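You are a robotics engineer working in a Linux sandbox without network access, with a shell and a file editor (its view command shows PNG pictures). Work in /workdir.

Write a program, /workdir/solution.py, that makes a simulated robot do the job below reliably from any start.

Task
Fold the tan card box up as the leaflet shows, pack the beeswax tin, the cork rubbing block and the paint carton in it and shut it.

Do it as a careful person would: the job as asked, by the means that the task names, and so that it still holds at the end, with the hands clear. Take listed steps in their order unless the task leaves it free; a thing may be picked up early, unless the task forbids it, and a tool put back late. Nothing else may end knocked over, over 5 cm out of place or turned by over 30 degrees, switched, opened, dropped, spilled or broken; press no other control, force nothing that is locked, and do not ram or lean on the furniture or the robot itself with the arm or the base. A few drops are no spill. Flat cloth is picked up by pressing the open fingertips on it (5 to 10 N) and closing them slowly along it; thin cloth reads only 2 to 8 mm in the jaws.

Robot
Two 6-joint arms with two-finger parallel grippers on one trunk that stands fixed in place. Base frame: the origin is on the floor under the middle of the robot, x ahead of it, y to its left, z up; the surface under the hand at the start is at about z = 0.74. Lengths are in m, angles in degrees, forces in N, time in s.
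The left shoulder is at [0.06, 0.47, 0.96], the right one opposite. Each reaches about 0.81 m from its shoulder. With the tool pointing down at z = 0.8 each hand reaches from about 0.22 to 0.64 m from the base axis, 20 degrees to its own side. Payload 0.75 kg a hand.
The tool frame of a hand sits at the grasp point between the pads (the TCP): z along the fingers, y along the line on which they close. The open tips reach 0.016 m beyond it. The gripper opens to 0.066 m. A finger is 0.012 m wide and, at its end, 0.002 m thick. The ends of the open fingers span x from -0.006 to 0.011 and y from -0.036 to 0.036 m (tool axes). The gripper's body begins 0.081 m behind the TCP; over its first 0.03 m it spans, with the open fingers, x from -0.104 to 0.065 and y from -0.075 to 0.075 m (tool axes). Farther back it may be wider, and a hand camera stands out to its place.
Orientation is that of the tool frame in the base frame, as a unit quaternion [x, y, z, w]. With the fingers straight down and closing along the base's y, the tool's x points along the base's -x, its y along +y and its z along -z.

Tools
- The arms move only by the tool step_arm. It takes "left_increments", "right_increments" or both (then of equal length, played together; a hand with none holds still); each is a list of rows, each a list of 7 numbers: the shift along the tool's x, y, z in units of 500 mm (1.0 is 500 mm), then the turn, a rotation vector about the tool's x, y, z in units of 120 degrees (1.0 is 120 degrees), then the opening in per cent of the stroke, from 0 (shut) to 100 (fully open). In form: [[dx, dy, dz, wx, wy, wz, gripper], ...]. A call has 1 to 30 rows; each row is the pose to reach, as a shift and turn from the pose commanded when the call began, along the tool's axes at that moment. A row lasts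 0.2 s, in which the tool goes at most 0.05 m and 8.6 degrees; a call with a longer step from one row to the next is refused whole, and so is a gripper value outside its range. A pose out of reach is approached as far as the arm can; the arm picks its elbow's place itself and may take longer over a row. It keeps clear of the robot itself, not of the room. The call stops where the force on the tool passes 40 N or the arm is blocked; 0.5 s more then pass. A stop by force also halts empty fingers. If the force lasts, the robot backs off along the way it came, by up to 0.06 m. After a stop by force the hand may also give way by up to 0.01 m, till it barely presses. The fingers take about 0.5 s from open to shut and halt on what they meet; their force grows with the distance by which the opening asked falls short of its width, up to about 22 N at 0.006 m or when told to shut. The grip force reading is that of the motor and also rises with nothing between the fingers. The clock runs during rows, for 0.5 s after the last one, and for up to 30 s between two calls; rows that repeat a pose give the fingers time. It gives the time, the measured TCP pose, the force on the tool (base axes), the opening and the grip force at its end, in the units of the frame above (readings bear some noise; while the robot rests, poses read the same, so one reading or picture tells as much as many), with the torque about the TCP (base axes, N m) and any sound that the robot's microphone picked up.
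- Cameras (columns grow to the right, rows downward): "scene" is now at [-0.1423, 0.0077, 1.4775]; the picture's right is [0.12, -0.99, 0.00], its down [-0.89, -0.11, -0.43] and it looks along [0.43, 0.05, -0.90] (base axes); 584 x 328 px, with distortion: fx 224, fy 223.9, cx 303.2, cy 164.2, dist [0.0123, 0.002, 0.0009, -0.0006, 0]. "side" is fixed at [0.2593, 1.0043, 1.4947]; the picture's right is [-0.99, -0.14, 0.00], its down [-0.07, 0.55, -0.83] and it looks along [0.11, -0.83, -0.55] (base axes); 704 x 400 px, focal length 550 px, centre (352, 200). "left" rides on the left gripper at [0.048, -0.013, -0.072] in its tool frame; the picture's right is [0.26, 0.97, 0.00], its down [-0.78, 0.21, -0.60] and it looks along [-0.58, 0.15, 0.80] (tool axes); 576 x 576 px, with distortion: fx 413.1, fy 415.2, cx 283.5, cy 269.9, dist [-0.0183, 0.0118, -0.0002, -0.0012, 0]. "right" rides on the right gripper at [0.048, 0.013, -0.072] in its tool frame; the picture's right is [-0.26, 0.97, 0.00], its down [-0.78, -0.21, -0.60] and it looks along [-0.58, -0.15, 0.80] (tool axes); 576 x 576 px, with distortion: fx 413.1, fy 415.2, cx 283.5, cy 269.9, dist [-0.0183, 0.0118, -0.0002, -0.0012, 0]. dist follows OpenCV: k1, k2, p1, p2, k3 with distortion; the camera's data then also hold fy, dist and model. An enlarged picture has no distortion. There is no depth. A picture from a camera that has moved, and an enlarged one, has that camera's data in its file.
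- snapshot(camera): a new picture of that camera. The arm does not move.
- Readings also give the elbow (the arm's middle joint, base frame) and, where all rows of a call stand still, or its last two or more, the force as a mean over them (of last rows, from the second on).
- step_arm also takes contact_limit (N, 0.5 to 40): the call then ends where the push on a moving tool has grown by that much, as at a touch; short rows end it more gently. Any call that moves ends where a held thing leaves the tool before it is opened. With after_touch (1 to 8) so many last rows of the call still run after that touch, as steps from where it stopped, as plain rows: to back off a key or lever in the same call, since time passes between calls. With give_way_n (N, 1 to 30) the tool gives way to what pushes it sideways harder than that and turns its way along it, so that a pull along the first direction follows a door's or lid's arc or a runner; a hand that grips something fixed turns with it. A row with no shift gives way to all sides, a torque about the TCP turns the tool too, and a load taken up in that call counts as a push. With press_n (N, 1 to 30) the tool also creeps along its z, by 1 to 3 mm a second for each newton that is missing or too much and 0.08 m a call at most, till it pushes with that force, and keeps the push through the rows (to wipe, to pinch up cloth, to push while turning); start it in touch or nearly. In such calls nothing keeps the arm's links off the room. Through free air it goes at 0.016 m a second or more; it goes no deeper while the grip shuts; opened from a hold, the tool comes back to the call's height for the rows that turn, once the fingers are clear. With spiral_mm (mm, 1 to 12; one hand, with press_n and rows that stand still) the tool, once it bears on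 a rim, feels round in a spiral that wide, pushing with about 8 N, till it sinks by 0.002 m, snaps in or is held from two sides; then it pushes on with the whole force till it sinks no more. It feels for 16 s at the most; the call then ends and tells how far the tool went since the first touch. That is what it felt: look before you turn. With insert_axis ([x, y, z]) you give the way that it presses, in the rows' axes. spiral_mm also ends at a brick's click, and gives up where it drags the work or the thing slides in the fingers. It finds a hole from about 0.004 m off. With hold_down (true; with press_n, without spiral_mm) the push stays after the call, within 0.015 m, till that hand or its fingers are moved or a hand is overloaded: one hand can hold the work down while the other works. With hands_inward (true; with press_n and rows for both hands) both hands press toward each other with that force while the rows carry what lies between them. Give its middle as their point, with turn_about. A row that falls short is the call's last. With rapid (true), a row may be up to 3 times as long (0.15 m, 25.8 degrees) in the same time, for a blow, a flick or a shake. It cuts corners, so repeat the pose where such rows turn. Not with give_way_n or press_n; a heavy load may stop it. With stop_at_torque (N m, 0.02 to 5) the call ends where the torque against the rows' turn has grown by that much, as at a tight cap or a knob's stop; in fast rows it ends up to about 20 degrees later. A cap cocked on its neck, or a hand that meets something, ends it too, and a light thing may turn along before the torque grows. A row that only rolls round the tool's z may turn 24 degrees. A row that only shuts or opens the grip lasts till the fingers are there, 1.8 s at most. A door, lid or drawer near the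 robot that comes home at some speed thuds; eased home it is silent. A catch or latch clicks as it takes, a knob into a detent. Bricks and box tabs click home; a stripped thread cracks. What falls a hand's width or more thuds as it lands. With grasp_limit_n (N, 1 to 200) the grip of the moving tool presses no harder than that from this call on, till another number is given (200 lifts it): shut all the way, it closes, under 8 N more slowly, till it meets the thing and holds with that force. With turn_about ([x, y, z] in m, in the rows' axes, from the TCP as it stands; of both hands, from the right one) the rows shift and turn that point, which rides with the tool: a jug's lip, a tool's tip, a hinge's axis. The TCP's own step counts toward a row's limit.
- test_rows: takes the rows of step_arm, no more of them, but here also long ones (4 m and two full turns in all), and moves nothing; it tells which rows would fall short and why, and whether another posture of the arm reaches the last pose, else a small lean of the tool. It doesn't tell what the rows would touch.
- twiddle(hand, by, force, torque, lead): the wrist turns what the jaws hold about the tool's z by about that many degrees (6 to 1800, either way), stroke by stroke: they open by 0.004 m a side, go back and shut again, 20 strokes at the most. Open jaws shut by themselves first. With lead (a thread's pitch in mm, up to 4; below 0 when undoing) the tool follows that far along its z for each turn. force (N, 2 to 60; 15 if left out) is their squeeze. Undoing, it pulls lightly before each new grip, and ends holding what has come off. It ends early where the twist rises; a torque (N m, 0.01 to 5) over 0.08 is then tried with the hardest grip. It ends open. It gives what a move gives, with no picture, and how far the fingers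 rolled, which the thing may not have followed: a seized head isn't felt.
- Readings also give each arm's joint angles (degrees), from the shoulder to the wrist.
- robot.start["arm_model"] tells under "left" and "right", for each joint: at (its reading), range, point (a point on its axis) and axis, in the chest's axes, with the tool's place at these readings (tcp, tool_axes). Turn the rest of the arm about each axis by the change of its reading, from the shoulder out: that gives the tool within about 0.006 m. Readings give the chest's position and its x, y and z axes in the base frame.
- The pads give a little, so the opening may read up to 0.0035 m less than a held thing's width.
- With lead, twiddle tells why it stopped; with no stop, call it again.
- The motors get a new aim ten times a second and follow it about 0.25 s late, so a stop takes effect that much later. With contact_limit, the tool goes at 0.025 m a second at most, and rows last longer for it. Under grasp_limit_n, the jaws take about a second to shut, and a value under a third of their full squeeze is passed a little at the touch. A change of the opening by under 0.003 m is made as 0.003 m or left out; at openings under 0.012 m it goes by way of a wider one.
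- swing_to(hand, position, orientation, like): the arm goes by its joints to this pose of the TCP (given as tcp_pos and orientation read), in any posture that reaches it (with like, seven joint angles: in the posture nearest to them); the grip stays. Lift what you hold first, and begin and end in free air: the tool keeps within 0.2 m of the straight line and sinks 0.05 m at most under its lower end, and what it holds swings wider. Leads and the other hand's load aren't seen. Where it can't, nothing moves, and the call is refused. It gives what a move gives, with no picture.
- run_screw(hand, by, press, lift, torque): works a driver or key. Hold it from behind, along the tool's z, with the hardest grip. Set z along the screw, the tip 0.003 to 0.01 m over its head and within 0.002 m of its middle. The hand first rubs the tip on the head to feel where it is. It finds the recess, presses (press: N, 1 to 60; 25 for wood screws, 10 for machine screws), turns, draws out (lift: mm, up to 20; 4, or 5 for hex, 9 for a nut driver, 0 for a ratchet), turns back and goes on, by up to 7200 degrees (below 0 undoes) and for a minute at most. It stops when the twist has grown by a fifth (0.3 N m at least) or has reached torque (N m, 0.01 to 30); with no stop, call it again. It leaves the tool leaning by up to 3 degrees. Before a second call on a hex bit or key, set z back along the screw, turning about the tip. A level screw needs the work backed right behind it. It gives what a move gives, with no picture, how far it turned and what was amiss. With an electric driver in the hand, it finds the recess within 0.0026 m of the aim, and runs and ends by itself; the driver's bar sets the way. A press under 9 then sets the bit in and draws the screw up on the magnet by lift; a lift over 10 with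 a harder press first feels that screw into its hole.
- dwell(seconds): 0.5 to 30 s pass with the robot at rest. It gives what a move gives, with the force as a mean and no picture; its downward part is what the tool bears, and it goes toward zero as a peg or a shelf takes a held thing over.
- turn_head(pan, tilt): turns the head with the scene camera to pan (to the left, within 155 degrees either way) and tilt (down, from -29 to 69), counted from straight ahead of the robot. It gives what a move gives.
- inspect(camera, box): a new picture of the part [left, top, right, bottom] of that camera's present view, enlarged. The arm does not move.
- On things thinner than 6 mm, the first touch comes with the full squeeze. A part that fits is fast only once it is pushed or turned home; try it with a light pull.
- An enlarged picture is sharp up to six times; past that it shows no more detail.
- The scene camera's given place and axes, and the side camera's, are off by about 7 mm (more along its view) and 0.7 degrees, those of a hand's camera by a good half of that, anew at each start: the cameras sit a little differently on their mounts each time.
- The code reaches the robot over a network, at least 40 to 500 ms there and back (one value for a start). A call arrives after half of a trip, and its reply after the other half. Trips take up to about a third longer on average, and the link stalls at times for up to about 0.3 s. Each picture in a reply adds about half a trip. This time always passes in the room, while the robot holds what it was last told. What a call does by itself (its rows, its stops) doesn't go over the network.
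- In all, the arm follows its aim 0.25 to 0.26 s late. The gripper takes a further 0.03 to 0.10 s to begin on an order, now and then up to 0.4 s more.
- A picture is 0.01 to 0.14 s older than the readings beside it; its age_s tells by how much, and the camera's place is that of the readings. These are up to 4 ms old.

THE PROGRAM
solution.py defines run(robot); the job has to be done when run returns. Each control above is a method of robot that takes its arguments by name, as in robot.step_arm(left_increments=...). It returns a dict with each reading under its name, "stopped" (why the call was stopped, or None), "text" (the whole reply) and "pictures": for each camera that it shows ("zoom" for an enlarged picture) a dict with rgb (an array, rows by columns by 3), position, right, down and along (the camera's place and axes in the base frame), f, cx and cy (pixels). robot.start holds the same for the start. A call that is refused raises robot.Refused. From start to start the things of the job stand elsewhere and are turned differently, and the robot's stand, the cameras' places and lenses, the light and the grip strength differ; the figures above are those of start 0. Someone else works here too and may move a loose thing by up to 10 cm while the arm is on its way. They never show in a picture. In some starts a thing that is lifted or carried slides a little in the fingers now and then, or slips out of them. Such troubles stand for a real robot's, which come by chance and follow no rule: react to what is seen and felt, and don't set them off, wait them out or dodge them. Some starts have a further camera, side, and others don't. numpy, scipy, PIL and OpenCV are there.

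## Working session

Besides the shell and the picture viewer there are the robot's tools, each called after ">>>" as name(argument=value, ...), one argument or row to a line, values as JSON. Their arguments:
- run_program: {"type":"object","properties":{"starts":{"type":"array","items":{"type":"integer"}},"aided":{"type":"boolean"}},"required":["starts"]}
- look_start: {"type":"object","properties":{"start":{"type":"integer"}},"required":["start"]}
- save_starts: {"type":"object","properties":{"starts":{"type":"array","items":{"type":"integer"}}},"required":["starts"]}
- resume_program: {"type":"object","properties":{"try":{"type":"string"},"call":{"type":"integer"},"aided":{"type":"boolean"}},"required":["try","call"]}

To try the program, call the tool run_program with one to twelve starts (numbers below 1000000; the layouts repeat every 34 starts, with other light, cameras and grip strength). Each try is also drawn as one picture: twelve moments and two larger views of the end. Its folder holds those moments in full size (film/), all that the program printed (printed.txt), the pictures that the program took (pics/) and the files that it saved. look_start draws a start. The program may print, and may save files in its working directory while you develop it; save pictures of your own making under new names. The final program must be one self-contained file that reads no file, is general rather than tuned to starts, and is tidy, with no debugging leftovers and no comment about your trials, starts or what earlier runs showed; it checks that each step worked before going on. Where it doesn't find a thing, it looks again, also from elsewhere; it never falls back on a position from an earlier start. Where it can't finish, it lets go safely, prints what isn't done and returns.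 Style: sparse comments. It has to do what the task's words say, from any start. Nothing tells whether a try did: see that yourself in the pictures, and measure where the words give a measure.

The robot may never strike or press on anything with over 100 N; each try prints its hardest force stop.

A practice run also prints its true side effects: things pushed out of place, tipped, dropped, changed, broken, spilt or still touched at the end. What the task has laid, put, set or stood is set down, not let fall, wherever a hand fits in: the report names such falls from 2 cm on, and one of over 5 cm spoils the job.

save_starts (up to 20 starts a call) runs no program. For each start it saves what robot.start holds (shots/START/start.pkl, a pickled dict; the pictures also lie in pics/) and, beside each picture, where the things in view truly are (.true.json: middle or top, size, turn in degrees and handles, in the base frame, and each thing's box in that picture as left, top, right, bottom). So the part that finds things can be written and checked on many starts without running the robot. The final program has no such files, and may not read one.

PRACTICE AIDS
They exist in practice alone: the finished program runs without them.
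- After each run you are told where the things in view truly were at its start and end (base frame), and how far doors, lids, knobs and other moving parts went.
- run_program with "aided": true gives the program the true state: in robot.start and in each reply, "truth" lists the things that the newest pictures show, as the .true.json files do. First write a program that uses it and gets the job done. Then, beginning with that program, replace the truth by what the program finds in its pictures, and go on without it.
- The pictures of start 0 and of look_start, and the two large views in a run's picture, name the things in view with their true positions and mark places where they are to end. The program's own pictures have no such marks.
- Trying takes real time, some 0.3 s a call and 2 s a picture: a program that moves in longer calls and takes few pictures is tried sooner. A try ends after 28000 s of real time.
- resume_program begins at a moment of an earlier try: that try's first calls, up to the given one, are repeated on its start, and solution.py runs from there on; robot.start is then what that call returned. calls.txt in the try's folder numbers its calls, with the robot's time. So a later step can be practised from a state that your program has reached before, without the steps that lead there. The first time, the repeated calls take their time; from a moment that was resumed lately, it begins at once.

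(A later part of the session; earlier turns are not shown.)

```bash
cd /workdir && cat src/c_vision.py src/d_rig.py src/e_survey.py
```

```text
class View:
    """An undistorted picture with its camera's pose."""

    def __init__(self, pic, camera=None):
        self.camera = camera
        self.f = vec(pic["f"], pic.get("fy", pic["f"]))
        self.c = vec(pic["cx"], pic["cy"])
        self.rgb = np.ascontiguousarray(pic["rgb"])
        if pic.get("dist") is not None:
            K = np.array([[self.f[0], 0, self.c[0]], [0, self.f[1], self.c[1]], [0, 0, 1]])
            self.rgb = cv2.undistort(self.rgb, K, vec(*pic["dist"]))
        axes = np.column_stack([pic["right"], pic["down"], pic["along"]])
        self.given = vec(*pic["position"]) * 1000, Rotation.from_matrix(axes).as_matrix()
        self.pose = self.given
        im = cv2.GaussianBlur(self.rgb.astype(np.float32), (0, 0), 0.8)
        top = im.max(2)
        self.tan, self.red = im[..., 0] - im[..., 2], im[..., 0]
        grey = ((top - im.min(2) < 0.24 * top) | (top < 25)).astype(np.uint8)
        self.hidden = cv2.dilate(cv2.morphologyEx(grey, cv2.MORPH_OPEN, np.ones((11, 11))), np.ones((7, 7)))

    def pixels(self, P, pose=None):
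        p, R = pose or self.pose
        d = (np.atleast_2d(P) - p) @ R
        return self.c + self.f * d[:, :2] / np.maximum(d[:, 2:], 1)

    def on_plane(self, uv, z):
        p, R = self.pose
        uv = np.atleast_2d(uv)
        rays = np.c_[(uv - self.c) / self.f, np.ones(len(uv))] @ R.T
        return p + rays * ((z - p[2]) / rays[:, 2:])

    def sample(self, image, uv, outside, order=1):
        return map_coordinates(image, [uv[..., 1], uv[..., 0]], order=order, cval=outside)

    def across(self, edges, pose=None):
        """The pixels of edge points, and the edges' normals in the picture."""
        P, T, N = edges
        u = self.pixels(P, pose)
        t = self.pixels(P + T, pose) - u
        n = self.pixels(P + N, pose) - u
        t /= np.linalg.norm(t, axis=1, keepdims=True) + 1e-9
        n -= t * (n * t).sum(1, keepdims=True)
        return u, n / (np.linalg.norm(n, axis=1, keepdims=True) + 1e-9)

    def cover(self, place, parts):
        mask = np.zeros(self.tan.shape, np.uint8)
        for part in parts:
            cv2.fillConvexPoly(mask, cv2.convexHull(np.int32(self.pixels(place.world(part)) * 16)), 1, shift=4)
        return mask

    def best_fold(self, box, angles, name, choices):
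        """Which of these ways to fold a panel, and those that hang on it, agrees best with the picture."""
        moving, scores = carried_by(name), []
        rest = self.cover(box, slabs(angles, [p for p in PANELS if p not in moving]))
        card, table = colour_masks(self.rgb)
        votes = (np.float32(card) - table) * (rest == 0)
        flat = np.vstack([rim(PANELS[p], 0)[0] for p in moving])
        loose = np.tile(flat @ CREASES[name][1] > CREASES[name][2] + 8, 2)
        scale = (self.f[0] / np.linalg.norm(box.o - self.pose[0])) ** 2 * loose.sum() * 40
        for choice in choices:
            trial = {**angles, **choice}
            P, T = map(np.vstack, zip(*(folded_rim(p, trial, z) for z in (0, CARD) for p in moving)))
            eye = box.local(self.pose[0])
            u, n = self.across(box.edges((P, T, np.cross(T, P - eye) / 1000)))
            seen = loose & ~hidden_by_card(eye, P, trial) & (self.sample(self.hidden, u, 1, 0) == 0)
            step = np.abs(self.sample(self.red, u + 1.5 * n, 0) - self.sample(self.red, u - 1.5 * n, 0))
            edge = np.sum(np.minimum(step[seen] / 30, 1) - 0.3) / loose.sum()
            scores.append(edge + np.sum(votes * self.cover(box, slabs(trial, moving))) / scale)
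        return choices[np.argmax(scores)]

    def silhouette(self, box, angles, skip=()):
        """The edges, in the box frame, at which the folded box stands out against the table."""
        mask = self.cover(box, slabs(angles))
        P, T = map(np.vstack, zip(*(folded_rim(panel, angles, z) for panel in PANELS if panel not in skip
                                    for z in (0, CARD))))
        N = np.cross(T, P - box.local(self.pose[0]))
        N /= np.linalg.norm(N, axis=1, keepdims=True)
        edges = np.array([np.r_[P, P], np.r_[T, T], np.r_[N, -N]])
        u, n = self.across(box.edges(edges))
        free = [self.sample(mask, u + n * k, 1, 0) == 0 for k in (1.6, 3, 5)]
        return edges[:, np.all(free, 0)]

    def find_edges(self, edges, reach, pose=None):
        """Where the card ends near these edge points: their indices, pixels and normals."""
        (p, R), P = pose or self.pose, edges[0]
        u, n = self.across(edges, pose)
        s = np.arange(-reach - 1, reach + 1.01, 0.5)
        S = u[:, None] + n[:, None] * s[None, :, None]
        v, hidden = self.sample(self.tan, S, np.nan), self.sample(self.hidden, S, 1, 0)
        g = np.nan_to_num(v[:, :-4] - v[:, 4:]) * (hidden[:, 2:-2] == 0)
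        i, k = np.arange(len(P)), g.argmax(1)
        ok = (g[i, k] > 10) & (k > 0) & (k < g.shape[1] - 1) & ((P - p) @ R[:, 2] > 30)
        k = np.clip(k, 1, g.shape[1] - 2)
        bend = np.minimum(g[i, k - 1] - 2 * g[i, k] + g[i, k + 1], -1e-6)
        off = s[2:-2][k] + np.clip(0.25 * (g[i, k - 1] - g[i, k + 1]) / bend, -0.5, 0.5)
        return i[ok], (u + n * off[:, None])[ok], n[ok]

    def align(self, edges, reaches, turn=(0, 0, 0), spread=(8, 0.06)):
        """The camera pose that lays the edge points on the picture, and how many fit."""
        p, R = self.pose
        pivot = p + 100 * R[:, 2]

        def moved(x):
            Q = expm(R @ x[3:])
            return pivot + Q @ (p - pivot) + x[:3], Q @ R

        x = np.r_[0.0, 0, 0, turn]
        for reach in reaches:
            i, uv, n = self.find_edges(edges, reach, moved(x))
            weight = max(reach / 8, 0.5) / np.repeat(spread, 3)
            fit = least_squares(
                lambda y: np.r_[((self.pixels(edges[0][i], moved(y)) - uv) * n).sum(1), y * weight], x,
                loss="cauchy", f_scale=max(reach / 6, 0.7), x_scale=[1] * 3 + [0.01] * 3, max_nfev=12)
            x = fit.x
        return moved(x), int((np.abs(fit.fun[:-6]) < 1).sum())



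def hue(rgb):
    """From 0 for red to 1 for yellow, and -1 for what has no warm colour. Blurred rims take it from within."""
    r, g, b = np.moveaxis(cv2.blur(rgb, (3, 3)).astype(np.float32) + 1, -1, 0)
    warm = np.float32((r > 1.25 * b) & (r > 0.98 * g) & (r > 35))
    weight = cv2.erode(warm, np.ones((5, 5))) + 0.01 * warm
    yellow, red = (cv2.GaussianBlur(weight * (c - b), (0, 0), 2) for c in (g, r))
    return np.where(warm > 0, yellow / (red + 1e-6), -1)


class Plan:
    """A picture laid flat on a level plane, as a map of square cells."""

    def __init__(self, view, low, high, cell, z=TABLE):
        self.view, self.low, self.cell, self.z = view, vec(*low), cell, z
        xs, ys = (np.arange(a, b, cell) for a, b in zip(low, high))
        self.points = np.stack([*np.meshgrid(xs, ys, indexing="ij"), np.full((len(xs), len(ys)), z)], -1)
        self.uv = view.pixels(self.points.reshape(-1, 3)).reshape(len(xs), len(ys), 2).astype(np.float32)
        self.rgb = cv2.remap(view.rgb, self.uv, None, cv2.INTER_LINEAR)

    def cells(self, points):
        return np.round((points[..., :2] - self.low) / self.cell).astype(np.int32)

    def paint(self, layer, points, value):
        cv2.fillConvexPoly(layer, cv2.convexHull(self.cells(points)[:, ::-1].copy()), float(value))

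    def read(self, layer, points):
        i, j = np.moveaxis(np.clip(self.cells(points), 0, np.array(layer.shape) - 1), -1, 0)
        return layer[i, j]

    def match(self, parts, faces, near, yaws, inside, outside, reach=np.inf):
        """The place at which a thing's faces cover most of `inside`, with most of `outside` around its parts."""
        far = np.linalg.norm((self.points - near.o)[..., :2], axis=2) > reach
        best, ring = (-np.inf, near), np.ones((int(24 / self.cell) + 1,) * 2)
        for yaw in yaws:
            shadows = [self.view.on_plane(self.view.pixels(Place(near.x, near.y, yaw).world(part)), self.z) - near.o
                       for part in parts + faces]
            half = int(np.abs(np.vstack(shadows)[:, :2]).max() / self.cell) + len(ring)
            whole, face = np.zeros((2, 2 * half + 1, 2 * half + 1), np.float32)
            for k, shadow in enumerate(shadows):
                corners = cv2.convexHull(np.int32(shadow[:, 1::-1] / self.cell + half + 0.5))
                cv2.fillConvexPoly(whole if k < len(parts) else face, corners, 1)
            outer, inner = cv2.dilate(whole, ring) - whole, face - cv2.erode(face, ring)
            score = cv2.filter2D(np.float32(inside), -1, 0.3 * inner / inner.sum() + 0.2 * face / face.sum())
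            score += cv2.filter2D(np.float32(outside), -1, 0.5 * outer / outer.sum()) - 2 * far
            i, j = np.unravel_index(score.argmax(), score.shape)
            if score[i, j] > best[0]:
                best = score[i, j], Place(*self.points[i, j, :2], yaw)
        return best


def tool(look, point=0.0, lean=0.0):
    """Tool axes: its camera faces the bearing `look`, its fingers lean toward the bearing `point`."""
    R = rot(EZ, look) @ np.diag([-1.0, 1, -1])
    return rot(vec(*polar(1, point - 90), 0), lean) @ R


class Rig:
    """Moves the fingertips along paths given in the base frame."""

    def __init__(self, robot):
        self.robot = robot
        self.arms = {h: Arm(h, robot.start) for h in HANDS}
        self.reply = robot.start
        self.carrying = False
        self.adrift = set()
        self.clicks = 0

    def take(self, reply):
        self.reply = reply
        self.clicks += str(reply.get("heard")).count("click")
        for arm in self.arms.values():
            arm.read(reply)

    def path(self, hand, *stations, step=25.0, turn=6.0):
        """Straight lines through stations (tip, axes, gap, force); what is None stays as it was."""
        arm = self.arms[hand]
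        (p, R), gap, out = arm.goal, arm.gap, []
        for station in stations:
            p1, R1, gap1, force = (*station, None, None, None)[:4]
            p1, R1 = p if p1 is None else p1, R if R1 is None else R1
            gap = gap if gap1 is None else gap1
            w = logm(R.T @ R1)
            n = max(1, int(np.ceil(max(np.linalg.norm(p1 - p) / step, np.degrees(np.linalg.norm(w)) / turn))))
            out += [(p + (p1 - p) * k / n, R @ expm(w * k / n), gap, force) for k in range(1, n + 1)]
            p, R = p1, R1
        return out

    def rows(self, aims):
        """The hands' aims side by side, in steps that are short enough for a row."""
        count = max(map(len, aims.values()), default=0)
        aims = {h: a + a[-1:] * (count - len(a)) for h, a in aims.items()}
        last, rows = {h: (*self.arms[h].aim, self.arms[h].gap) for h in aims}, []
        for k in range(count):
            turns = {h: logm(last[h][1].T @ aims[h][k][1]) for h in aims}
            n = 1 + int(max(max(np.linalg.norm(aims[h][k][0] - last[h][0]) / 48,
                                np.degrees(np.linalg.norm(turns[h])) / 8.3) for h in aims))
            for t in np.arange(1, n + 1) / n:
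                rows.append({h: (last[h][0] + (aims[h][k][0] - last[h][0]) * t,
                                 last[h][1] @ expm(turns[h] * t), aims[h][k][2]) for h in aims})
            last = rows[-1]
        return rows

    def send(self, aims, **options):
        rows = self.rows(aims)
        while rows:
            part, call = rows[:30], {}
            for h in part[0]:
                p0, R0 = self.arms[h].aim
                call[h + "_increments"] = [
                    [*(R0.T @ (p - p0) / 500).tolist(), *(np.degrees(logm(R0.T @ R)) / 120).tolist(),
                     float(np.clip(gap / STROKE * 100, 0, 100))] for p, R, gap in (row[h] for row in part)]
                self.arms[h].aim, self.arms[h].gap = part[-1][h][:2], part[-1][h][2]
            self.take(self.robot.step_arm(**call, **options))
            stop = self.reply["stopped"]
            self.note_shortfall()
            if not stop:
                rows = rows[30:]
                continue
            # A stop sets the commanded poses of both hands to their measured ones.
            before = {h: (*arm.aim, arm.gap) for h, arm in self.arms.items()}
            for arm in self.arms.values():
                arm.aim = arm.reading
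            if "left the tool" not in stop or self.carrying:
                self.adrift.update(HANDS)
                for arm in self.arms.values():
                    arm.goal = arm.pose()
                raise Stopped(stop[:90])
            note('(slipped off)')
            rows = [{**before, **row} for row in rows[max(int(re.search(r"\d+", stop).group()) - 2, 0):]]
            rows = self.rows({h: [row[h] for row in rows] for h in HANDS})

    def note_shortfall(self):
        """Where a pose was out of reach, the robot's commanded pose is no longer the aim kept here."""
        for hand, short in re.findall(r"(\w+) hand out of reach.*short by ([\d.]+) m", self.reply["text"]):
            self.adrift.add(hand)
            note('(short %s)' % short)
            if float(short) > 0.012 and not self.reply["stopped"]:
                self.arms[hand].aim = self.arms[hand].reading
                raise Failed("the %s hand fell short of its aim" % hand)

    def swing(self, hand, tip, R):
        """Go by the joints, in free air. It also makes the commanded pose and the aim one again."""
        arm = self.arms[hand]
        q = arm.wanted = arm.ik(tip, R, arm.home)[0]
        p, Q, _ = arm.fk(q + arm.lag(arm.fk(q)[2]))
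        self.take(self.robot.swing_to(hand=hand, position=(p / 1000).tolist(),
                                      orientation=Rotation.from_matrix(Q).as_quat().tolist(),
                                      like=np.insert(np.degrees(q), 2, 0).tolist()))
        arm.aim, arm.goal = (p, Q), (tip, R)
        self.adrift.discard(hand)

    def play(self, paths, **options):
        aims = {h: self.arms[h].aims(path) for h, path in paths.items()}
        for h, path in paths.items():
            self.arms[h].goal = path[-1][:2]
        self.send(aims, **options)

    def move(self, hand, *stations, step=25.0, turn=6.0, **options):
        self.play({hand: self.path(hand, *stations, step=step, turn=turn)}, **options)

    def miss(self, hand):
        arm = self.arms[hand]
        return arm.pose()[0] - arm.goal[0]

    def settle(self, hand, within=1.5, tries=3):
        """In free air: correct what the friction left over."""
        arm = self.arms[hand]
        for _ in range(tries):
            if np.linalg.norm(self.miss(hand)) < within:
                break
            short = arm.wanted - arm.q
            lagging = (short * arm.way > 0) & (np.abs(arm.way) > 0.6)
            arm.bias = np.clip(arm.bias + 0.6 * np.clip(short, -0.005, 0.005) * lagging, -0.008, 0.008)
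            self.move(hand, (None,))

    def insist(self, hand, way, force):
        """Against a load: push on by what the hand is still short of its goal."""
        arm = self.arms[hand]
        goal, extra = arm.goal, 0
        for _ in range(3):
            self.take(self.robot.dwell(seconds=1))
            short = (goal[0] - arm.pose()[0]) @ way
            if short < 1 or extra > 5:
                break
            extra += min(short, 4)
            self.move(hand, (goal[0] + extra * way, None, None, force * way))
        arm.goal = goal

    def look(self, camera):
        return View(self.robot.snapshot(camera=camera)["pictures"][camera], camera)


def colour_masks(rgb):
    r, g, b = np.moveaxis(rgb.astype(np.float32) + 1, -1, 0)
    return (r > 1.3 * b) & (r > 1.03 * g) & (r < 1.55 * g) & (r > 45), (g > 1.15 * r) & (b > r * 0.95)


class Survey:
    """Finds the blank and uses it as the target that ties cameras and arms together."""

    def __init__(self, rig):
        self.rig = rig
        self.blank = blank_edges()
        self.head_fix = np.zeros(6)
        self.head = None
        self.card_hue = {}

    def aim_head(self, pan=0, tilt=52):
        self.rig.take(self.rig.robot.turn_head(pan=pan, tilt=tilt))
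        self.head = self.rig.look("scene")

    def fixed(self, pose, fix):
        p, R = pose
        return p + R @ fix[:3], R @ expm(fix[3:])

    def zoom(self, points):
        """An enlarged head camera picture that takes in these points."""
        uv = self.head.pixels(points)
        height, width = self.head.rgb.shape[:2]
        half = max(np.ptp(uv[:, 0]) + 12, (np.ptp(uv[:, 1]) + 12) * width / height, width / 6) / 2
        half = vec(half, half * height / width)
        middle = (uv.min(0) + uv.max(0)) / 2
        box = np.clip(np.r_[middle - half, middle + half], 0, (width, height) * 2)
        view = View(self.rig.robot.inspect(camera="scene", box=[int(v) for v in box])["pictures"]["zoom"], "scene")
        view.pose = self.fixed(view.given, self.head_fix)
        return view

    def table_view(self):
        return self.zoom([(x, y, TABLE) for x in (200, 700) for y in (-500, 430)])

    def search(self, view, angles, near=None):
        """The rough place at which the box's shape best explains the picture."""
        plan = Plan(view, (0, -660), (760, 560), 3)
        card, table = map(np.float32, colour_masks(plan.rgb))
        near, reach, swing = (near, 130, 45) if near else (Place(335, 0, 0), 280, 60)
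        yaws = near.yaw + np.arange(-swing, swing + 1, 3)
        return plan.match(slabs(angles), slabs(angles), near, yaws, card - table, table - 0.5 * card, reach)[1]

    def note_hue(self, view, box, angles):
        hues = hue(view.rgb)[(view.cover(box, slabs(angles)) > 0) & (view.hidden == 0)]
        if np.sum(hues > 0) > 1000:
            self.card_hue[view.camera] = np.median(hues[hues > 0])

    def find_item(self, view, item, low, high):
        """The item's place within these bounds, if it is seen there."""
        ratio = hue(view.rgb) / self.card_hue[view.camera]
        likeness = np.clip(np.minimum(ratio - item.hues[0], item.hues[1] - ratio) / 0.02, -1, 1)
        near, yaws = Place(*np.add(low, high) / 2, 0), np.arange(-90, 90, 12)
        for cell in (3, 1):
            plan = Plan(view, low, high, cell, TABLE + item.HEIGHT)
            like = view.sample(likeness, plan.uv, 0)
            shown = (view.sample(view.hidden, plan.uv, 1, 0) == 0) | (like > 0)
            score, near = plan.match([item.solid], [item.top], near, yaws[:1] if item.round else yaws, like * shown, -like)
            low, high, yaws = near.o[:2] - 80, near.o[:2] + 80, near.yaw + np.arange(-12, 13, 2)
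        self.score = score
        return near if score > 0.72 else None

    def track(self, view, box, angles, skip=(), reaches=(20, 12, 8, 5, 3, 2)):
        """The box's place from its outline, and the share of the outline in view that fits."""
        x, edges = vec(box.x, box.y, box.yaw), view.silhouette(box, angles, skip)
        for reach in reaches:
            i, uv, n = view.find_edges(Place(*x).edges(edges), reach)
            if len(i) < 30:
                return box, 0
            fit = least_squares(lambda y: ((view.pixels(Place(*y).world(edges[0, i])) - uv) * n).sum(1), x,
                                loss="cauchy", f_scale=max(reach / 5, 0.7))
            x = fit.x
        shown = view.sample(view.hidden, view.pixels(Place(*x).world(edges[0])), 1, 0) == 0
        return Place(*x), np.sum(np.abs(fit.fun) < 1.2) / max(shown.sum(), 60)

    def find_blank(self):
        for pan, tilt in ((0, 52), (0, 62), (-20, 52), (20, 52)):
            self.aim_head(pan, tilt)
            view = self.table_view()
            box, share = self.track(view, self.search(view, {}), {}, reaches=(8, 5, 3, 2))
            if share > 0.4:
                return box
        raise Failed("the box's blank isn't seen")

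    def blank_view(self, box):
        edges = box.edges(self.blank)
        view = self.zoom(edges[0])
        view.pose = view.align(edges, (6, 3, 2))[0]
        self.note_hue(view, box, {})
        return view

    def still_there(self, box):
        view = self.zoom(box.world(self.blank[0]))
        view.pose = view.given
        now, share = self.track(view, box, {})
        return share > 0.4 and now.apart(box) < 4

    def forget(self):
        self.head_fix = np.zeros(6)
        for arm in self.rig.arms.values():
            arm.calib = np.zeros(15)

    def hand_pose(self, arm, shot, calib):
        q, lever, offset, turn = shot
        tip, R, _ = arm.true_fk(q, calib, lever)
        return tip + R @ (offset + calib[9:12]), R @ expm(calib[12:]) @ turn

    def hand_view(self, hand):
        arm, view = self.rig.arms[hand], self.rig.look(hand)
        p, R, J = arm.fk(arm.q)
        view.shot = arm.q, J[2], R.T @ (view.given[0] - p) - TIP * EZ, R.T @ view.given[1]
        view.pose = self.hand_pose(arm, view.shot, arm.calib)
        return view

    def adjust(self, views, box):
        """Joint offsets, camera mounts and the blank's place that agree with all pictures."""
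        arms = self.rig.arms
        arm_spread = np.r_[np.radians([1, 1.2, 1.5, 2.5, 2.5, 2.5, 2, 2, 2]), 3, 3, 3, [0.005] * 3]
        spread = np.r_[arm_spread, arm_spread, 5, 5, 7, [0.01] * 3, 10, 10, 1]
        prior = np.r_[np.zeros(36), box.x, box.y, box.yaw]
        part = {"left": slice(0, 15), "right": slice(15, 30), "scene": slice(30, 36)}

        def pose(view, x):
            if view.camera == "scene":
                return self.fixed(view.given, x[part["scene"]])
            return self.hand_pose(arms[view.camera], view.shot, x[part[view.camera]])

        def misfit(k, x):
            view, (i, uv, n) = views[k], found[k]
            return ((view.pixels(Place(*x[36:]).world(self.blank[0, i]), pose(view, x)) - uv) * n).sum(1)

        found = [view.find_edges(box.edges(self.blank), 3) for view in views]
        x = np.r_[arms["left"].calib, arms["right"].calib, self.head_fix, box.x, box.y, box.yaw]
        for scale in (50, 10, 3, 1, 1, 1):
            H, g = np.eye(39), (x - prior) / spread
            for k, view in enumerate(views):
                r, J = misfit(k, x), np.zeros((len(found[k][0]), 39))
                for j in np.r_[part[view.camera], 36:39]:
                    J[:, j] = (misfit(k, x + 0.01 * spread * np.eye(39)[j]) - r) / 0.01
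                w = 0.06 / (1 + (r / scale) ** 2)
                H, g = H + J.T @ (J * w[:, None]), g + J.T @ (w * r)
            x = x - spread * np.linalg.solve(H, g)
        arms["left"].calib, arms["right"].calib, self.head_fix = x[:15], x[15:30], x[30:36]
        note([round(np.mean(np.abs(misfit(k, x)) < 1.5), 1).item() for k in range(len(views))] if len(views) > 8 else '')
        return Place(*x[36:])
```

```bash
cd /workdir && cat src/f_bench.py
```

```text
def other(hand):
    return HANDS[hand == "left"]


def station(point, R, grip=(5, 0, 0), gap=None, force=None):
    """The pose that puts the tool's point `grip` on `point`."""
    return np.asarray(point, float) - R @ np.asarray(grip, float), R, gap, force


class Bench:
    """What is known of the box, and the moves and looks that all steps share."""

    def __init__(self, robot):
        self.rig = Rig(robot)
        self.survey = Survey(self.rig)
        self.box = None
        self.angles = dict.fromkeys(CREASES, 0)
        self.doubts = []
        self.holders = set()
        self.offset = {hand: np.zeros(3) for hand in HANDS}

    def park(self, *hands):
        rig, rests = self.rig, {hand: (vec(320, SIDE[hand] * 400, 970), tool(-SIDE[hand] * 40)) for hand in hands}
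        for hand in self.holders & set(hands):
            self.rise(hand, 20)
        self.holders -= set(hands)
        tips = {hand: rig.arms[hand].goal[0] for hand in hands}
        try:
            rig.play({hand: rig.path(hand, (np.maximum(tip, (-np.inf, -np.inf, TABLE + 130)),), rests[hand], step=40, turn=8)
                      for hand, tip in tips.items() if np.linalg.norm(tip - rests[hand][0]) > 1})
        except Failed:
            self.withdraw()
            rig.adrift.update(hands)
        for hand in rig.adrift & set(hands):
            rig.swing(hand, *rests[hand])

    def withdraw(self):
        """After a mishap: let go, and back away along the fingers."""
        self.rig.carrying, self.holders = False, set()
        for hand, arm in self.rig.arms.items():
            for _ in range(3):
                tip, R = arm.goal = arm.pose()
                if tip[2] > TABLE + 215:
                    break
                try:
                    self.rig.move(hand, (tip, R, min(arm.width + 14, STROKE)), (tip,), (tip - 25 * R[:, 2],),
                                  (tip - 25 * R[:, 2] + 40 * EZ,), grasp_limit_n=200)
                    break
                except Failed:
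                    continue

    def calibrate(self):
        for _ in range(3):
            guess = self.survey.find_blank()
            views = [self.survey.blank_view(guess)]
            for hand in HANDS:
                self.tour(hand, guess, views)
                self.park(hand)
            if self.survey.still_there(guess):
                self.box = self.survey.adjust(views, guess)
                said(self, self.box, 1)
                if all(sum(view.camera == hand for view in views) >= 3 for hand in HANDS):
                    return
            self.survey.forget()
        raise Failed("the cameras could not be matched on the blank")

    def tour(self, hand, box, views):
        """Pictures of the blank from a hand in several postures."""
        side, edges = SIDE[hand], box.edges(self.survey.blank)
        for x, y, z, look, point, lean in ((-40, 110, 190, -50, 0, 0), (-50, 60, 120, 25, -90, 25),
                                           (30, 150, 110, -130, -150, 25), (0, 120, 90, -85, -90, 10),
                                           (-10, 30, 130, 80, -60, 40), (-70, 40, 100, -20, 0, 20)):
            tip = vec(min(box.x, 340) + x, side * (y + max(side * box.y - 20, -40)), TABLE + z)
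            self.rig.move(hand, (tip, tool(side * look, side * point, lean), STROKE), step=40, turn=8)
            view = self.survey.hand_view(hand)
            first = views[-1].camera != hand
            turns = [(0, 0, 0)] + first * [(0.05, 0, 0), (-0.05, 0, 0), (0, 0.05, 0), (0, -0.05, 0)]
            pose, count = max((view.align(edges, (50, 30, 20, 12, 8, 5, 3), t) for t in turns), key=lambda r: r[1])
            note(count)
            if count > 70:
                view.pose = pose
                views.append(view)
                self.survey.note_hue(view, box, {})
                if first:
                    self.survey.adjust(views, box)

    def based(self, hand, tip, R=None, gap=None, force=None):
        """A station of the box frame, in the base frame."""
        turn = self.box.R
        return (None if tip is None else self.box.world(tip) - self.offset[hand], None if R is None else turn @ R,
                gap, None if force is None else turn @ force)

    def move(self, hand, *stations, **options):
        self.rig.move(hand, *[self.based(hand, *s) for s in stations], **options)

    def move_together(self, stations, **options):
        self.rig.play({hand: self.rig.path(hand, *[self.based(hand, *s) for s in stations[hand]], **options)
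                       for hand in stations})

    def spot(self, hand, grip=(0, 0, 0)):
        """Where a point of the tool is in the box frame."""
        p, R = self.rig.arms[hand].pose()
        return self.box.local(p + R @ np.asarray(grip, float) + self.offset[hand])

    def wait(self, seconds):
        self.rig.take(self.rig.robot.dwell(seconds=seconds))

    def relocate(self, skip=()):
        """Find the box anew with the head camera, leaving these panels out of account."""
        survey, before = self.survey, self.box
        extent = np.vstack(slabs({}) + slabs(self.angles))
        view = survey.zoom(self.box.world(extent))
        box, share = survey.track(view, self.box, self.angles, skip)
        if share < 0.7:
            wide = survey.table_view()
            found, fit = survey.track(wide, survey.search(wide, self.angles, self.box), self.angles, skip)
            if fit > share + 0.05 and found.apart(box) > 6:
                view = survey.zoom(found.world(extent))
                box, share = survey.track(view, found, self.angles, skip)
        record(self, view, self.angles)
        said(self, box, share)
        if share < 0.3:
            raise Failed("the box isn't seen")
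        self.box = box
        return view, box.apart(before)

    def recheck(self, within=15):
        if self.relocate()[1] > within:
            raise Failed("the box has moved")

    def doubt(self, name, choices):
        """Have the next review decide among these angles of a crease, or sets of angles from it outward."""
        self.doubts.append((name, [c if isinstance(c, dict) else {name: c} for c in choices]))

    def review(self):
        """With the hands out of the way: where is the box, and what has the last step done to it?"""
        self.park(*HANDS)
        view, _ = self.relocate([panel for name, _ in self.doubts for panel in carried_by(name)])
        for name, choices in self.doubts:
            self.angles.update(view.best_fold(self.box, self.angles, name, choices))
        judged(self)
        self.doubts = []
        self.box = self.survey.track(view, self.box, self.angles, reaches=(5, 3, 2))[0]

    def sight(self, hand, skip=()):
        """Correct the hand's place by what its camera shows of the box."""
        view, tip = self.survey.hand_view(hand), self.rig.arms[hand].pose()[0]
        (p0, R0), edges = view.pose, self.box.edges(view.silhouette(self.box, self.angles, skip))
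        (p, R), count = view.align(edges, (30, 20, 12, 8, 5, 3), spread=(4, 0.012))
        shift = p + R @ R0.T @ (tip - p0) - tip
        sighted(self, hand, view, edges, (p, R), count, shift)
        if count > 20 and np.linalg.norm(shift) < 12:
            self.offset[hand][:2] = shift[:2]
        else:
            self.recheck(6)

    def descend(self, hand, goal, height, aside=(0, 0, 0), skip=None, pause=0.3):
        """Come to rest over a station, then go down to it. With `skip` the hand's camera corrects it on the way."""
        tip, R, gap, _ = goal
        self.move(hand, (tip + max(height, 95 - tip[2]) * EZ + aside, R, gap), step=40, turn=8)
        self.move(hand, (tip + height * EZ + aside,), (tip + pause * (height * EZ + aside),), step=20)
        self.expect_free(hand)
        if skip is not None:
            self.sight(hand, skip)
        for stop in [tip + 0.5 * height * EZ] * (pause > 0.5) + [tip]:
            self.move(hand, (stop,), step=10)
            self.expect_free(hand)
        self.rig.settle(hand)

    def expect_free(self, hand):
        if self.rig.miss(hand)[2] > 8:
            raise Failed("something is in the %s hand's way" % hand)

    def rise(self, hand, height=70):
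        tip = self.spot(hand)
        self.move(hand, (tip + 5 * EZ,), (tip + height * EZ,))

    def holding(self, hand, y):
        return vec(0, y, CARD), tool(90 * SIDE[hand], -90 * SIDE[hand], 33)

    def hold(self, hand, push=(0, 0, 0), y=None, force=19):
        """Press the box on the table with the open fingertips, ready for a push that is to come."""
        point, R = self.holding(hand, {"left": 12, "right": -40}[hand] if y is None else y)
        self.move(hand, (point + 90 * EZ, R, 45), step=40, turn=8)
        self.move(hand, (point + 7 * EZ,), step=15)
        self.move(hand, (point - EZ, None, None, -force * EZ), step=3)
        self.holders.add(hand)
        self.move(hand, (self.spot(hand) - 2 * EZ, None, None, -force * EZ - push))

    def drag(self, place):
        """Slide the box to a place. It takes both hands, far apart, to turn it as well."""
        front, flap = max(self.angles[name] for name in ("front", "inner")), self.angles["flap"]
        choices = {"left": (110, 60, 12, -40)[2 * (front > 5):], "right": (-250, -200, -162, -110, -60)[2 * (flap > 5):]}
        spots = {}
        for hand in HANDS:
            for y in choices[hand]:
                point, R = self.holding(hand, y)
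                if all(self.rig.arms[hand].reaches(p.world(point), p.R @ R) for p in (self.box, place)):
                    spots.setdefault(hand, y)
        if len(spots) == 2 and spots["left"] - spots["right"] < 160:
            del spots["left"]
        if not spots:
            raise Failed("the box is out of reach")
        for hand, y in spots.items():
            self.hold(hand, y=y, force=14)
        self.recheck()
        move = vec(place.x - self.box.x, place.y - self.box.y, place.yaw - self.box.yaw)
        way = [self.box.moved(*m) for m in np.linspace(0 * move, move, 3 + int(self.box.apart(place) / 12))]
        paths = {}
        for hand in spots:
            tip, R = self.rig.arms[hand].pose()
            point, R = self.box.local(tip) - EZ, self.box.R.T @ R
            force = 14 * (0.45 * unit(place.world(point) - tip) - EZ)
            paths[hand] = [(p.world(point), p.R @ R, 45, force) for p in way + way[-1:]]
        self.rig.play(paths)
        self.box = place
```

```bash
cd /workdir && cat src/g_fold.py src/i_run.py
```

```text
# For the panels that are raised off the table: the hand, the point of the edge that it takes,
# the bearing of its camera, and how far the panel is bent so that it springs back to its place.
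LIFTS = {
    "near side": ("left", (-140.3, 66), 90, 149), "far side": ("left", (140.3, 66), 90, 154),
    "inner": ("left", (0, 188.7), 0, None),
    "near wing": ("right", (-127.7, -250), -90, 150), "far wing": ("right", (127.7, -250), -90, 150),
    "flap": ("right", (0, -337.5), 0, 129)}
LOCKED = {"front": 89, "top": 86, "inner": 94}
SHUT = {"back": 88, "lid": 91, "flap": 88}


def sprung(bend):
    """The angle to which a crease springs back after it was held at this one."""
    return 0.63 * (bend - 7.5)


class Folder(Bench):
    def __init__(self, robot):
        super().__init__(robot)
        self.bends = {}

    def bend_for(self, name, usual):
        """How far to bend a crease: farther than last time, if that proved too little."""
        short = sprung(usual) - self.angles[name]
        more = np.clip(short / 0.63, 0, 10) if short < 25 else 0
        self.bends[name] = min(self.bends[name] + more, usual + 15) if name in self.bends else usual
        return self.bends[name]

    def pry(self, panel, press=23, shove=5, squeeze=9, skid=6):
        """One fingertip stands beside the crease while the other drags the panel's edge up."""
        (hand, edge, look, _), out = LIFTS[panel], CREASES[panel][1]
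        arm, upright, angle = self.rig.arms[hand], tool(-abs(look)), 44 if panel == "inner" else 40
        edge, half = vec(*edge, 0), vec(0, np.sign(upright[:, 1] @ out) / 2, 0)
        outer, inner, down = 5 * EX + STROKE * half, 5 * EX - STROKE * half, -press * EZ

        def leaned(by):
            return rot(np.cross(out, EZ), by) @ upright

        def lifted(a, wider, lift=0, force=None):
            span = folded(panel, edge, {panel: a}) - edge + chord - CARD * EZ
            gap, lean = np.linalg.norm(span), np.degrees(np.arctan2(span[2], span @ out))
            point = foot + lift * EZ - out * (skid if lift else min(a / 20, 1) * skid)
            return station(point, leaned(lean), 5 * EX - gap * half, min(gap + wider, STROKE), force)

        self.doubt(panel, range(0, 34, 2))
        spot, self.offset[hand][2] = edge + 3 * out, 0
        self.descend(hand, station(spot + 7 * EZ, leaned(-4.5), outer, STROKE), 68, skip=())
        self.move(hand, station(spot - 2 * EZ, leaned(-4.5), outer, force=-5 * EZ), step=3)
        if self.spot(hand, outer)[2] > 10:
            raise Failed("something lies beside the %s" % panel)
        self.offset[hand][2] = -self.spot(hand, outer)[2]
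        tips(self, hand, 'land', out)
        self.move(hand, station(spot - STROKE * out + 2 * EZ, leaned(-2.6), inner, force=down))
        self.move(hand, *[(None, None, 48, down)] * 6, grasp_limit_n=squeeze)
        tips(self, hand, 'shut', out)
        foot, chord = self.spot(hand, 5 * EX - arm.width * half) * (1, 1, 0) + 2 * EZ, arm.width * out
        self.move(hand, *[lifted(a, -12, 0, down - shove * out) for a in np.r_[2:10:3, 12:angle + 1:4]])
        log(self, hand, 'up from %.0f ff%.0f' % (chord @ out, arm.grip))
        if arm.grip > 2:
            self.wait(6)
            self.angles[panel] = 19
        self.move(hand, lifted(angle, 0, 1), lifted(angle, 0, 5), lifted(0.75 * angle, 8, 8),
                  lifted(0.5 * angle, 8, 13), grasp_limit_n=200)
        tip = self.spot(hand)
        self.move(hand, (tip + 10 * out + 15 * EZ,), (tip + 20 * out + 50 * EZ, leaned(5)))

    def swept(self, name, angle, force=0, off=0):
        """The outer finger's pad under a panel's edge, later its tip on the panel's face."""
        (hand, edge, look, _), out = LIFTS[name], CREASES[name][1]
        edge, axis = vec(*edge, -off), np.cross(out, EZ)
        lean = np.interp(angle, (25, 60), (4, 16)) if out[0] < 0 else 16
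        if angle < 84 - lean:
            corner = folded(name, edge, {name: angle})
            point = corner - min(12, max(corner[2] - 1, 0)) * (rot(axis, -lean - 6) @ EZ) + off * out
        else:
            point = folded(name, edge - 12 * out, {name: angle})
        R = rot(axis, -lean) @ tool(look, -look, 15 * (look != 0))
        push = rot(axis, angle) @ (EZ - out * (angle < 45)) * force
        return station(point, R, (5 * (look == 0), np.sign(R[:, 1] @ out) * STROKE / 2, 0), STROKE, push)

    def raise_panel(self, name):
        (hand, _, _, usual), (parent, out, _) = LIFTS[name], CREASES[name]
        start, over = self.angles[name], self.bend_for(name, usual)
        self.doubt(name, np.r_[0:76:2, 76:112])
        self.hold(other(hand), -3 * out, y=-162 if parent == "lid" else None)
        self.recheck()
        self.descend(hand, self.swept(name, start, off=4 + start / 20), 45)
        self.move(hand, *[self.swept(name, a, 4) for a in np.r_[start:over:9, over]])
        self.rig.insist(hand, self.box.R @ rot(np.cross(out, EZ), over) @ EZ, 4)
        self.wait(12)
        log(self, hand, 'held')
        self.angles[name] = sprung(over)
        for ear in carried_by(name)[1:]:
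            self.angles[ear] = -18
            self.doubt(ear, range(-48, 1, 2))
        self.move(hand, *[self.swept(name, a, off=3) for a in np.linspace(over - 10, 0.5 * over - 3, 8)])
        self.rise(hand, 40)

    def square_side(self, name):
        start = min(self.angles[name], 80) - 4
        self.doubt(name, range(60, 105, 1))
        self.hold("right")
        self.recheck()
        self.descend("left", self.swept(name, start, off=6), 45)
        self.move("left", *[self.swept(name, a, 1) for a in np.linspace(start, 101, 6)])
        log(self, "left", 'pushed')
        self.move("left", *[self.swept(name, a, off=3) for a in (85, 75)])
        self.rise("left", 45)

    def fold_ear(self, name):
        """Push low on the ear, so that it folds and its side does not."""
        side, out, distance = CREASES[name]
        s, way = CREASES[side][1][0], out[1]
        hand, over = "left" if way > 0 else "right", self.bend_for(name, 147)
        upright, slope = tool(90 * way, -90 * way, 18), self.angles[side]

        def pushed(a, off=0, lift=0):
            point = folded(name, (106 * s, way * (distance + 44), -off), {side: slope, name: a})
            lean = np.interp(a, (60, 130), (min(95 - slope, 16) if s > 0 else 7, -22))
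            point[2] = 16 + lift + max(0, -lean) * 0.2
            gap = np.interp(a, (0, 40, 90, 125), (62, 40, 40, 12))
            return station(point, rot(EY, s * lean) @ upright, (10, -s * way * gap / 2, 0), gap)

        self.doubt(side, range(60, 105, 1))
        self.doubt(name, range(-48, 112, 3))
        self.hold(other(hand))
        self.recheck()
        start = min(self.angles[name], 60) - 3
        self.descend(hand, pushed(start, 12), 64, skip=(name,), pause=0.75)
        self.move(hand, *[pushed(a) for a in np.linspace(start, over, 15)])
        self.wait(10)
        log(self, hand, 'held')
        self.angles[name] = sprung(over)
        self.move(hand, *[pushed(a, 3) for a in np.linspace(over - 10, 75, 6)], pushed(75, 3, 55))

    def fold_front(self):
        """Roll the front wall, its top and the inner wall over the ears in one sweep."""
        def rolled(front, top, inner, lean, gap, force, off):
            angles, way = {"front": front, "top": top, "inner": inner}, front + top + inner
            if way < 115 - lean:
                corner = folded("inner", (0, 188.7, -off), angles)
                point = corner - min(12, max(corner[2] - 2, 0)) * (rot(EX, 25 - lean) @ EZ) + off * EY
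            else:
                point = folded("inner", (0, np.interp(way, (150, 220), (176.7, 181)), -off), angles)
            push = rot(EX, way) @ (EZ - EY * (way < 50)) * force
            tip = 5 * EX - (gap / 2 + np.interp(way, (150, 200), (1.5, 0))) * EY
            return station(point, rot(EX, -lean) @ tool(0), tip, gap, push)

        _, top, inner = start = vec(*[self.angles[name] for name in LOCKED])
        sprung_back = [*product(range(0, 57, 4), (3, 12), (6, 14, 22)), *product((42, 51), range(10, 60, 7), range(15, 80, 6))]
        self.doubt("front", [LOCKED] + [dict(zip(LOCKED, a)) for a in sprung_back])
        if start.sum() < 125:
            halfway, upright = np.maximum(start, (44, 12, 16)), np.maximum(start, (88, 14, 16))
            stages = [(*start, 42, 0, 2.5, 0), (*halfway, 42, 10, 2.5, 0), (*upright, 36, 60, 2.5, 0),
                      (90, 58, 21, 31, 56, 4, 0), (90, 97, 24, 14, 45, 4, 0)]
        else:
            # Half rolled already: the outer finger has to push the front wall up.
            stages = [(*start, 45, 60, 0, 8), (70, top, inner, 32, 48, 0, 8), (89, top, inner, 15, 45, 0, 5)]
        stages.append((90, 97, 58, -8, 27, 3, 0))
        self.hold("right", -3 * EY)
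        self.recheck()
        self.descend("left", rolled(*stages[0][:5], 0, stages[0][6] + 5), 40, 10 * EY)
        self.move("left", *[rolled(*s) for ends in zip(stages, stages[1:]) for s in np.linspace(*ends, 7)[1:]])
        log(self, "left", 'inner')
        self.angles.update(LOCKED)
        self.lock_front()

    def lock_front(self):
        """Pinch the inner wall against the front wall, low down, and draw its tabs into the slots."""
        R = rot(EX, 8) @ tool(0)
        self.move("left", station((0, 74, 12), R, gap=31, force=-3 * EZ))
        for gap in (20, 14):
            self.move("left", *[station((0, 88.5 - gap / 2, 13), R, gap=gap, force=2 * EY)] * 3)
        self.move("left", *[station((0, 83.5, 13), R, gap=0)] * 3)
        log(self, "left", 'shut g%.0f' % self.rig.arms["left"].grip)
        if self.rig.arms["left"].width < 14:
            self.move("left", *[station((0, 83.5, 13 - d), R, force=-3 * d * EZ) for d in (1, 2, 3, 4, 5, 6, 6)],
                      grasp_limit_n=11)
        tip = self.spot("left")
        self.move("left", (tip,), (tip,), (tip, None, self.rig.arms["left"].width + 20), (tip,), grasp_limit_n=200)
        log(self, "left", 'open')
        self.rise("left", 80)

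    def seat_front(self):
        R = tool(90, -90, 8)
        self.descend("left", (vec(0, 83, 60), R, 50, None), 30)
        self.move("left", *[(vec(0, 83, 51.5), R, None, -f * EZ) for f in (5, 12, 20, 27, 27)], step=4)
        log(self, "left", 'pressed')
        self.angles.update({name: 89 for name in CREASES if "side" in name or "front ear" in name})
        self.rise("left", 50)

    def lift_lid(self):
        """Raise the lid by its flap, so that it stays clear of the table."""
        flap = self.angles["flap"]

        def pinched(back, gap, off=0):
            point = folded("flap", (0, -317 - off, CARD / 2), {"back": back, "lid": min(back, 3), "flap": flap})
            return station(point, rot(EX, 90 - 0.8 * back - flap) @ tool(0), gap=gap)

        self.descend("right", pinched(0, 32), 40, -10 * EY)
        self.move("right", *[pinched(0, 0)] * 5, grasp_limit_n=8)
        self.move("right", *[pinched(a, 0) for a in np.r_[2:55:4]])
        log(self, "right", 'lifted')
        if self.rig.arms["right"].width < 1.2:
            raise Failed("the flap isn't in the fingers")
        self.wait(3)
        self.move("right", *[pinched(a, 0) for a in np.linspace(50, 28, 7)])
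        self.move("right", *[pinched(28, 30)] * 3, pinched(28, 30, 40), grasp_limit_n=200)
        self.angles.update(back=24, lid=0)
        log(self, "right", 'let go')

    def shut(self):
        """The right hand swings the lid. The left one stands on the front wall, as a ramp for the flap."""
        def guide(lean, sway, lift=-1, force=13):
            return station((0, 83, 52 + lift), rot(EY, sway) @ rot(EX, -lean) @ tool(0), (5, 6, 0), 12, -force * EZ)

        def behind(back, lid, y=None, off=0, force=0):
            y = y or -135.5 - np.interp(lid, (0, 30, 80), (144, 100, 116))
            return station(folded("lid", (0, y, -off), {"back": back, "lid": lid}), tool(-90, 90, 35),
                           (10 * (back + lid < 125), 0, 0), 0, rot(EX, -back - lid) @ EZ * force)

        self.doubt("back", [SHUT] + [{"back": b, "lid": a} for b, a in product(range(0, 91, 8), range(0, 85, 7))])
        self.descend("left", guide(56, -8, 7, 0), 40, skip=())
        self.move("left", guide(56, -8), step=3)
        log(self, "left", 'stands')
        if self.angles["back"] + self.angles["lid"] < 15:
            self.lift_lid()
        back, lid = self.angles["back"], self.angles["lid"]
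        self.move("right", behind(back, lid, -385, 0), step=40, turn=8)
        self.move("right", behind(back, lid, -370, 45), behind(back, lid, off=45))
        log(self, "right", 'under')
        self.move("right", *[behind(*a) for a in np.linspace((back - 4, lid), (90, max(lid, 4)), 14)],
                  *[behind(90, a, force=2) for a in np.linspace(max(lid, 4), 64, 17)])
        log(self, "right", 'lid64')
        # The ramp rears up and tucks the flap in. It sways sideways all the while, so that friction can't jam the flap.
        course = (56, -8, 64), (43, -3, 62), (30, 2, 61), (31, 6, 67), (33, 9, 73), (35, 12, 79)
        for ends in zip(course, course[1:]):
            part = np.linspace(*ends, 6)[1:]
            self.move_together({"left": [guide(lean, sway) for lean, sway, _ in part],
                                "right": [behind(90, a, force=4) for a in part[:, 2]]})
            log(self, "right", 'lid%d' % part[-1, 2])
            if self.rig.miss("right")[2] > 9:
                raise Failed("the lid sticks")
        tip = self.spot("left")
        self.move("left", (tip + 3 * EZ,), (tip + vec(0, 20, 12),), (tip + vec(0, 60, 60),))
        self.move("right", *[behind(90, a, force=6) for a in (82, 85, 88, 91)])
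        log(self, "right", 'down')
        self.wait(10)
        self.angles.update(SHUT)
        self.rise("right", 60)


class Job(Packer):
    def __init__(self, robot):
        super().__init__(robot)
        self.done = []
        self.roomy = False

    def tries(self, name):
        return self.done.count(name)

    def fold_step(self):
        """The first step of the leaflet that is still to do: its name, how often it may be tried, and the step."""
        angles = self.angles

        def raised(name):
            if angles[name] < 9:
                return "lifting the " + name, 16, lambda: self.pry(name)
            return "folding the " + name, 6, lambda: self.raise_panel(name)

        if angles["front"] < 80:
            for side in ("near side", "far side"):
                fair = 89 if self.tries("folding the " + side) < 3 else 70
                if angles[side] < (55 if self.tries("folding the near front ear") else fair):
                    return raised(side)
            for ear in ("near front ear", "far front ear"):
                if angles[ear] < 77:
                    return "folding the " + ear, 4, lambda: self.fold_ear(ear)
            for side in ("near side", "far side"):
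                if angles[side] < 88 and self.tries("squaring the " + side) < 2:
                    return "squaring the " + side, 2, lambda: self.square_side(side)
            if angles["front"] + angles["top"] + angles["inner"] < 9:
                return "lifting the inner wall", 16, lambda: self.pry("inner")
            return "folding the front wall", 4, self.fold_front
        if self.tries("seating the front wall") < (1 if self.rig.clicks > 1 else 2):
            return "seating the front wall", 2, self.seat_front
        for ear in ("near back ear", "far back ear"):
            if angles[ear] < 75:
                return "folding the " + ear, 4, lambda: self.fold_ear(ear)
        for name, least in (("near wing", 85), ("far wing", 85), ("flap", 71)):
            if angles[name] < least and (angles[name] < least - 8 or self.tries("folding the " + name) < 3):
                return raised(name)
        return None

    def room_step(self):
        """What has to be done so that the box lies where the hands can fold it."""
        place = self.folding_place()
        x, y, _ = place.local(self.box.o)
        astray = abs(x) > 9 or not -15 < y < 30 or abs(self.box.yaw) > 5
        if astray or not self.roomy:
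            self.find_items()
            for item in self.in_the_way():
                if self.tries("moving aside the " + item.name) < 5:
                    return "moving aside the " + item.name, 5, lambda: self.put_aside(item)
            self.roomy = True
        if astray and self.done[-3:] != ["moving the box to fold it"] * 3:
            return "moving the box to fold it", 60, lambda: self.drag(place)
        return None

    def pack_step(self):
        if self.box.apart(PACKING_PLACE) > 20 and self.tries("moving the box to pack it") < 5:
            return "moving the box to pack it", 5, lambda: self.drag(PACKING_PLACE)
        self.find_items()
        loose = [item for item in self.items if item.place and not (item.stowed and self.inside(item))]
        loose.sort(key=lambda item: min(arm.span(item.place.o) for arm in self.rig.arms.values()))
        for item in loose:
            for hand, _, goal in self.grasps(item, item.place, self.relief(item)):
                return "packing the " + item.name, 6, lambda: self.pack(item, hand, goal)
        loose = [item for item in loose if not self.inside(item)]
        for item in sorted(loose, key=lambda item: self.tries("fetching the " + item.name)):
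            return "fetching the " + item.name, 6, lambda: self.bring_near(item)
        for item in self.items:
            if not (item.place or item.stowed):
                return "finding the " + item.name, 2, lambda: self.wait(3)
        return None

    def next_step(self):
        if not self.tries("shutting the lid"):
            step = self.fold_step()
            step = self.room_step() or step if step else self.pack_step()
            if step:
                return step
        if any(self.angles[name] != angle for name, angle in SHUT.items()):
            return "shutting the lid", 4, self.shut
        return None

    def work(self):
        self.park(*HANDS)
        self.calibrate()
        self.carry_on()

    def carry_on(self):
        while True:
            stage(self)
            step = self.next_step()
            if step is None:
                return
            name, limit, act = step
            self.done.append(name)
            if self.tries(name) > limit:
                raise Failed(name + " doesn't succeed")
            note('\n>>', name)
            try:
                act()
                self.park(*HANDS)
            except (Failed, self.rig.robot.Refused) as trouble:
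                print("Trouble in %s: %s" % (name, trouble))
                self.roomy = False
                self.withdraw()
            self.review()
```

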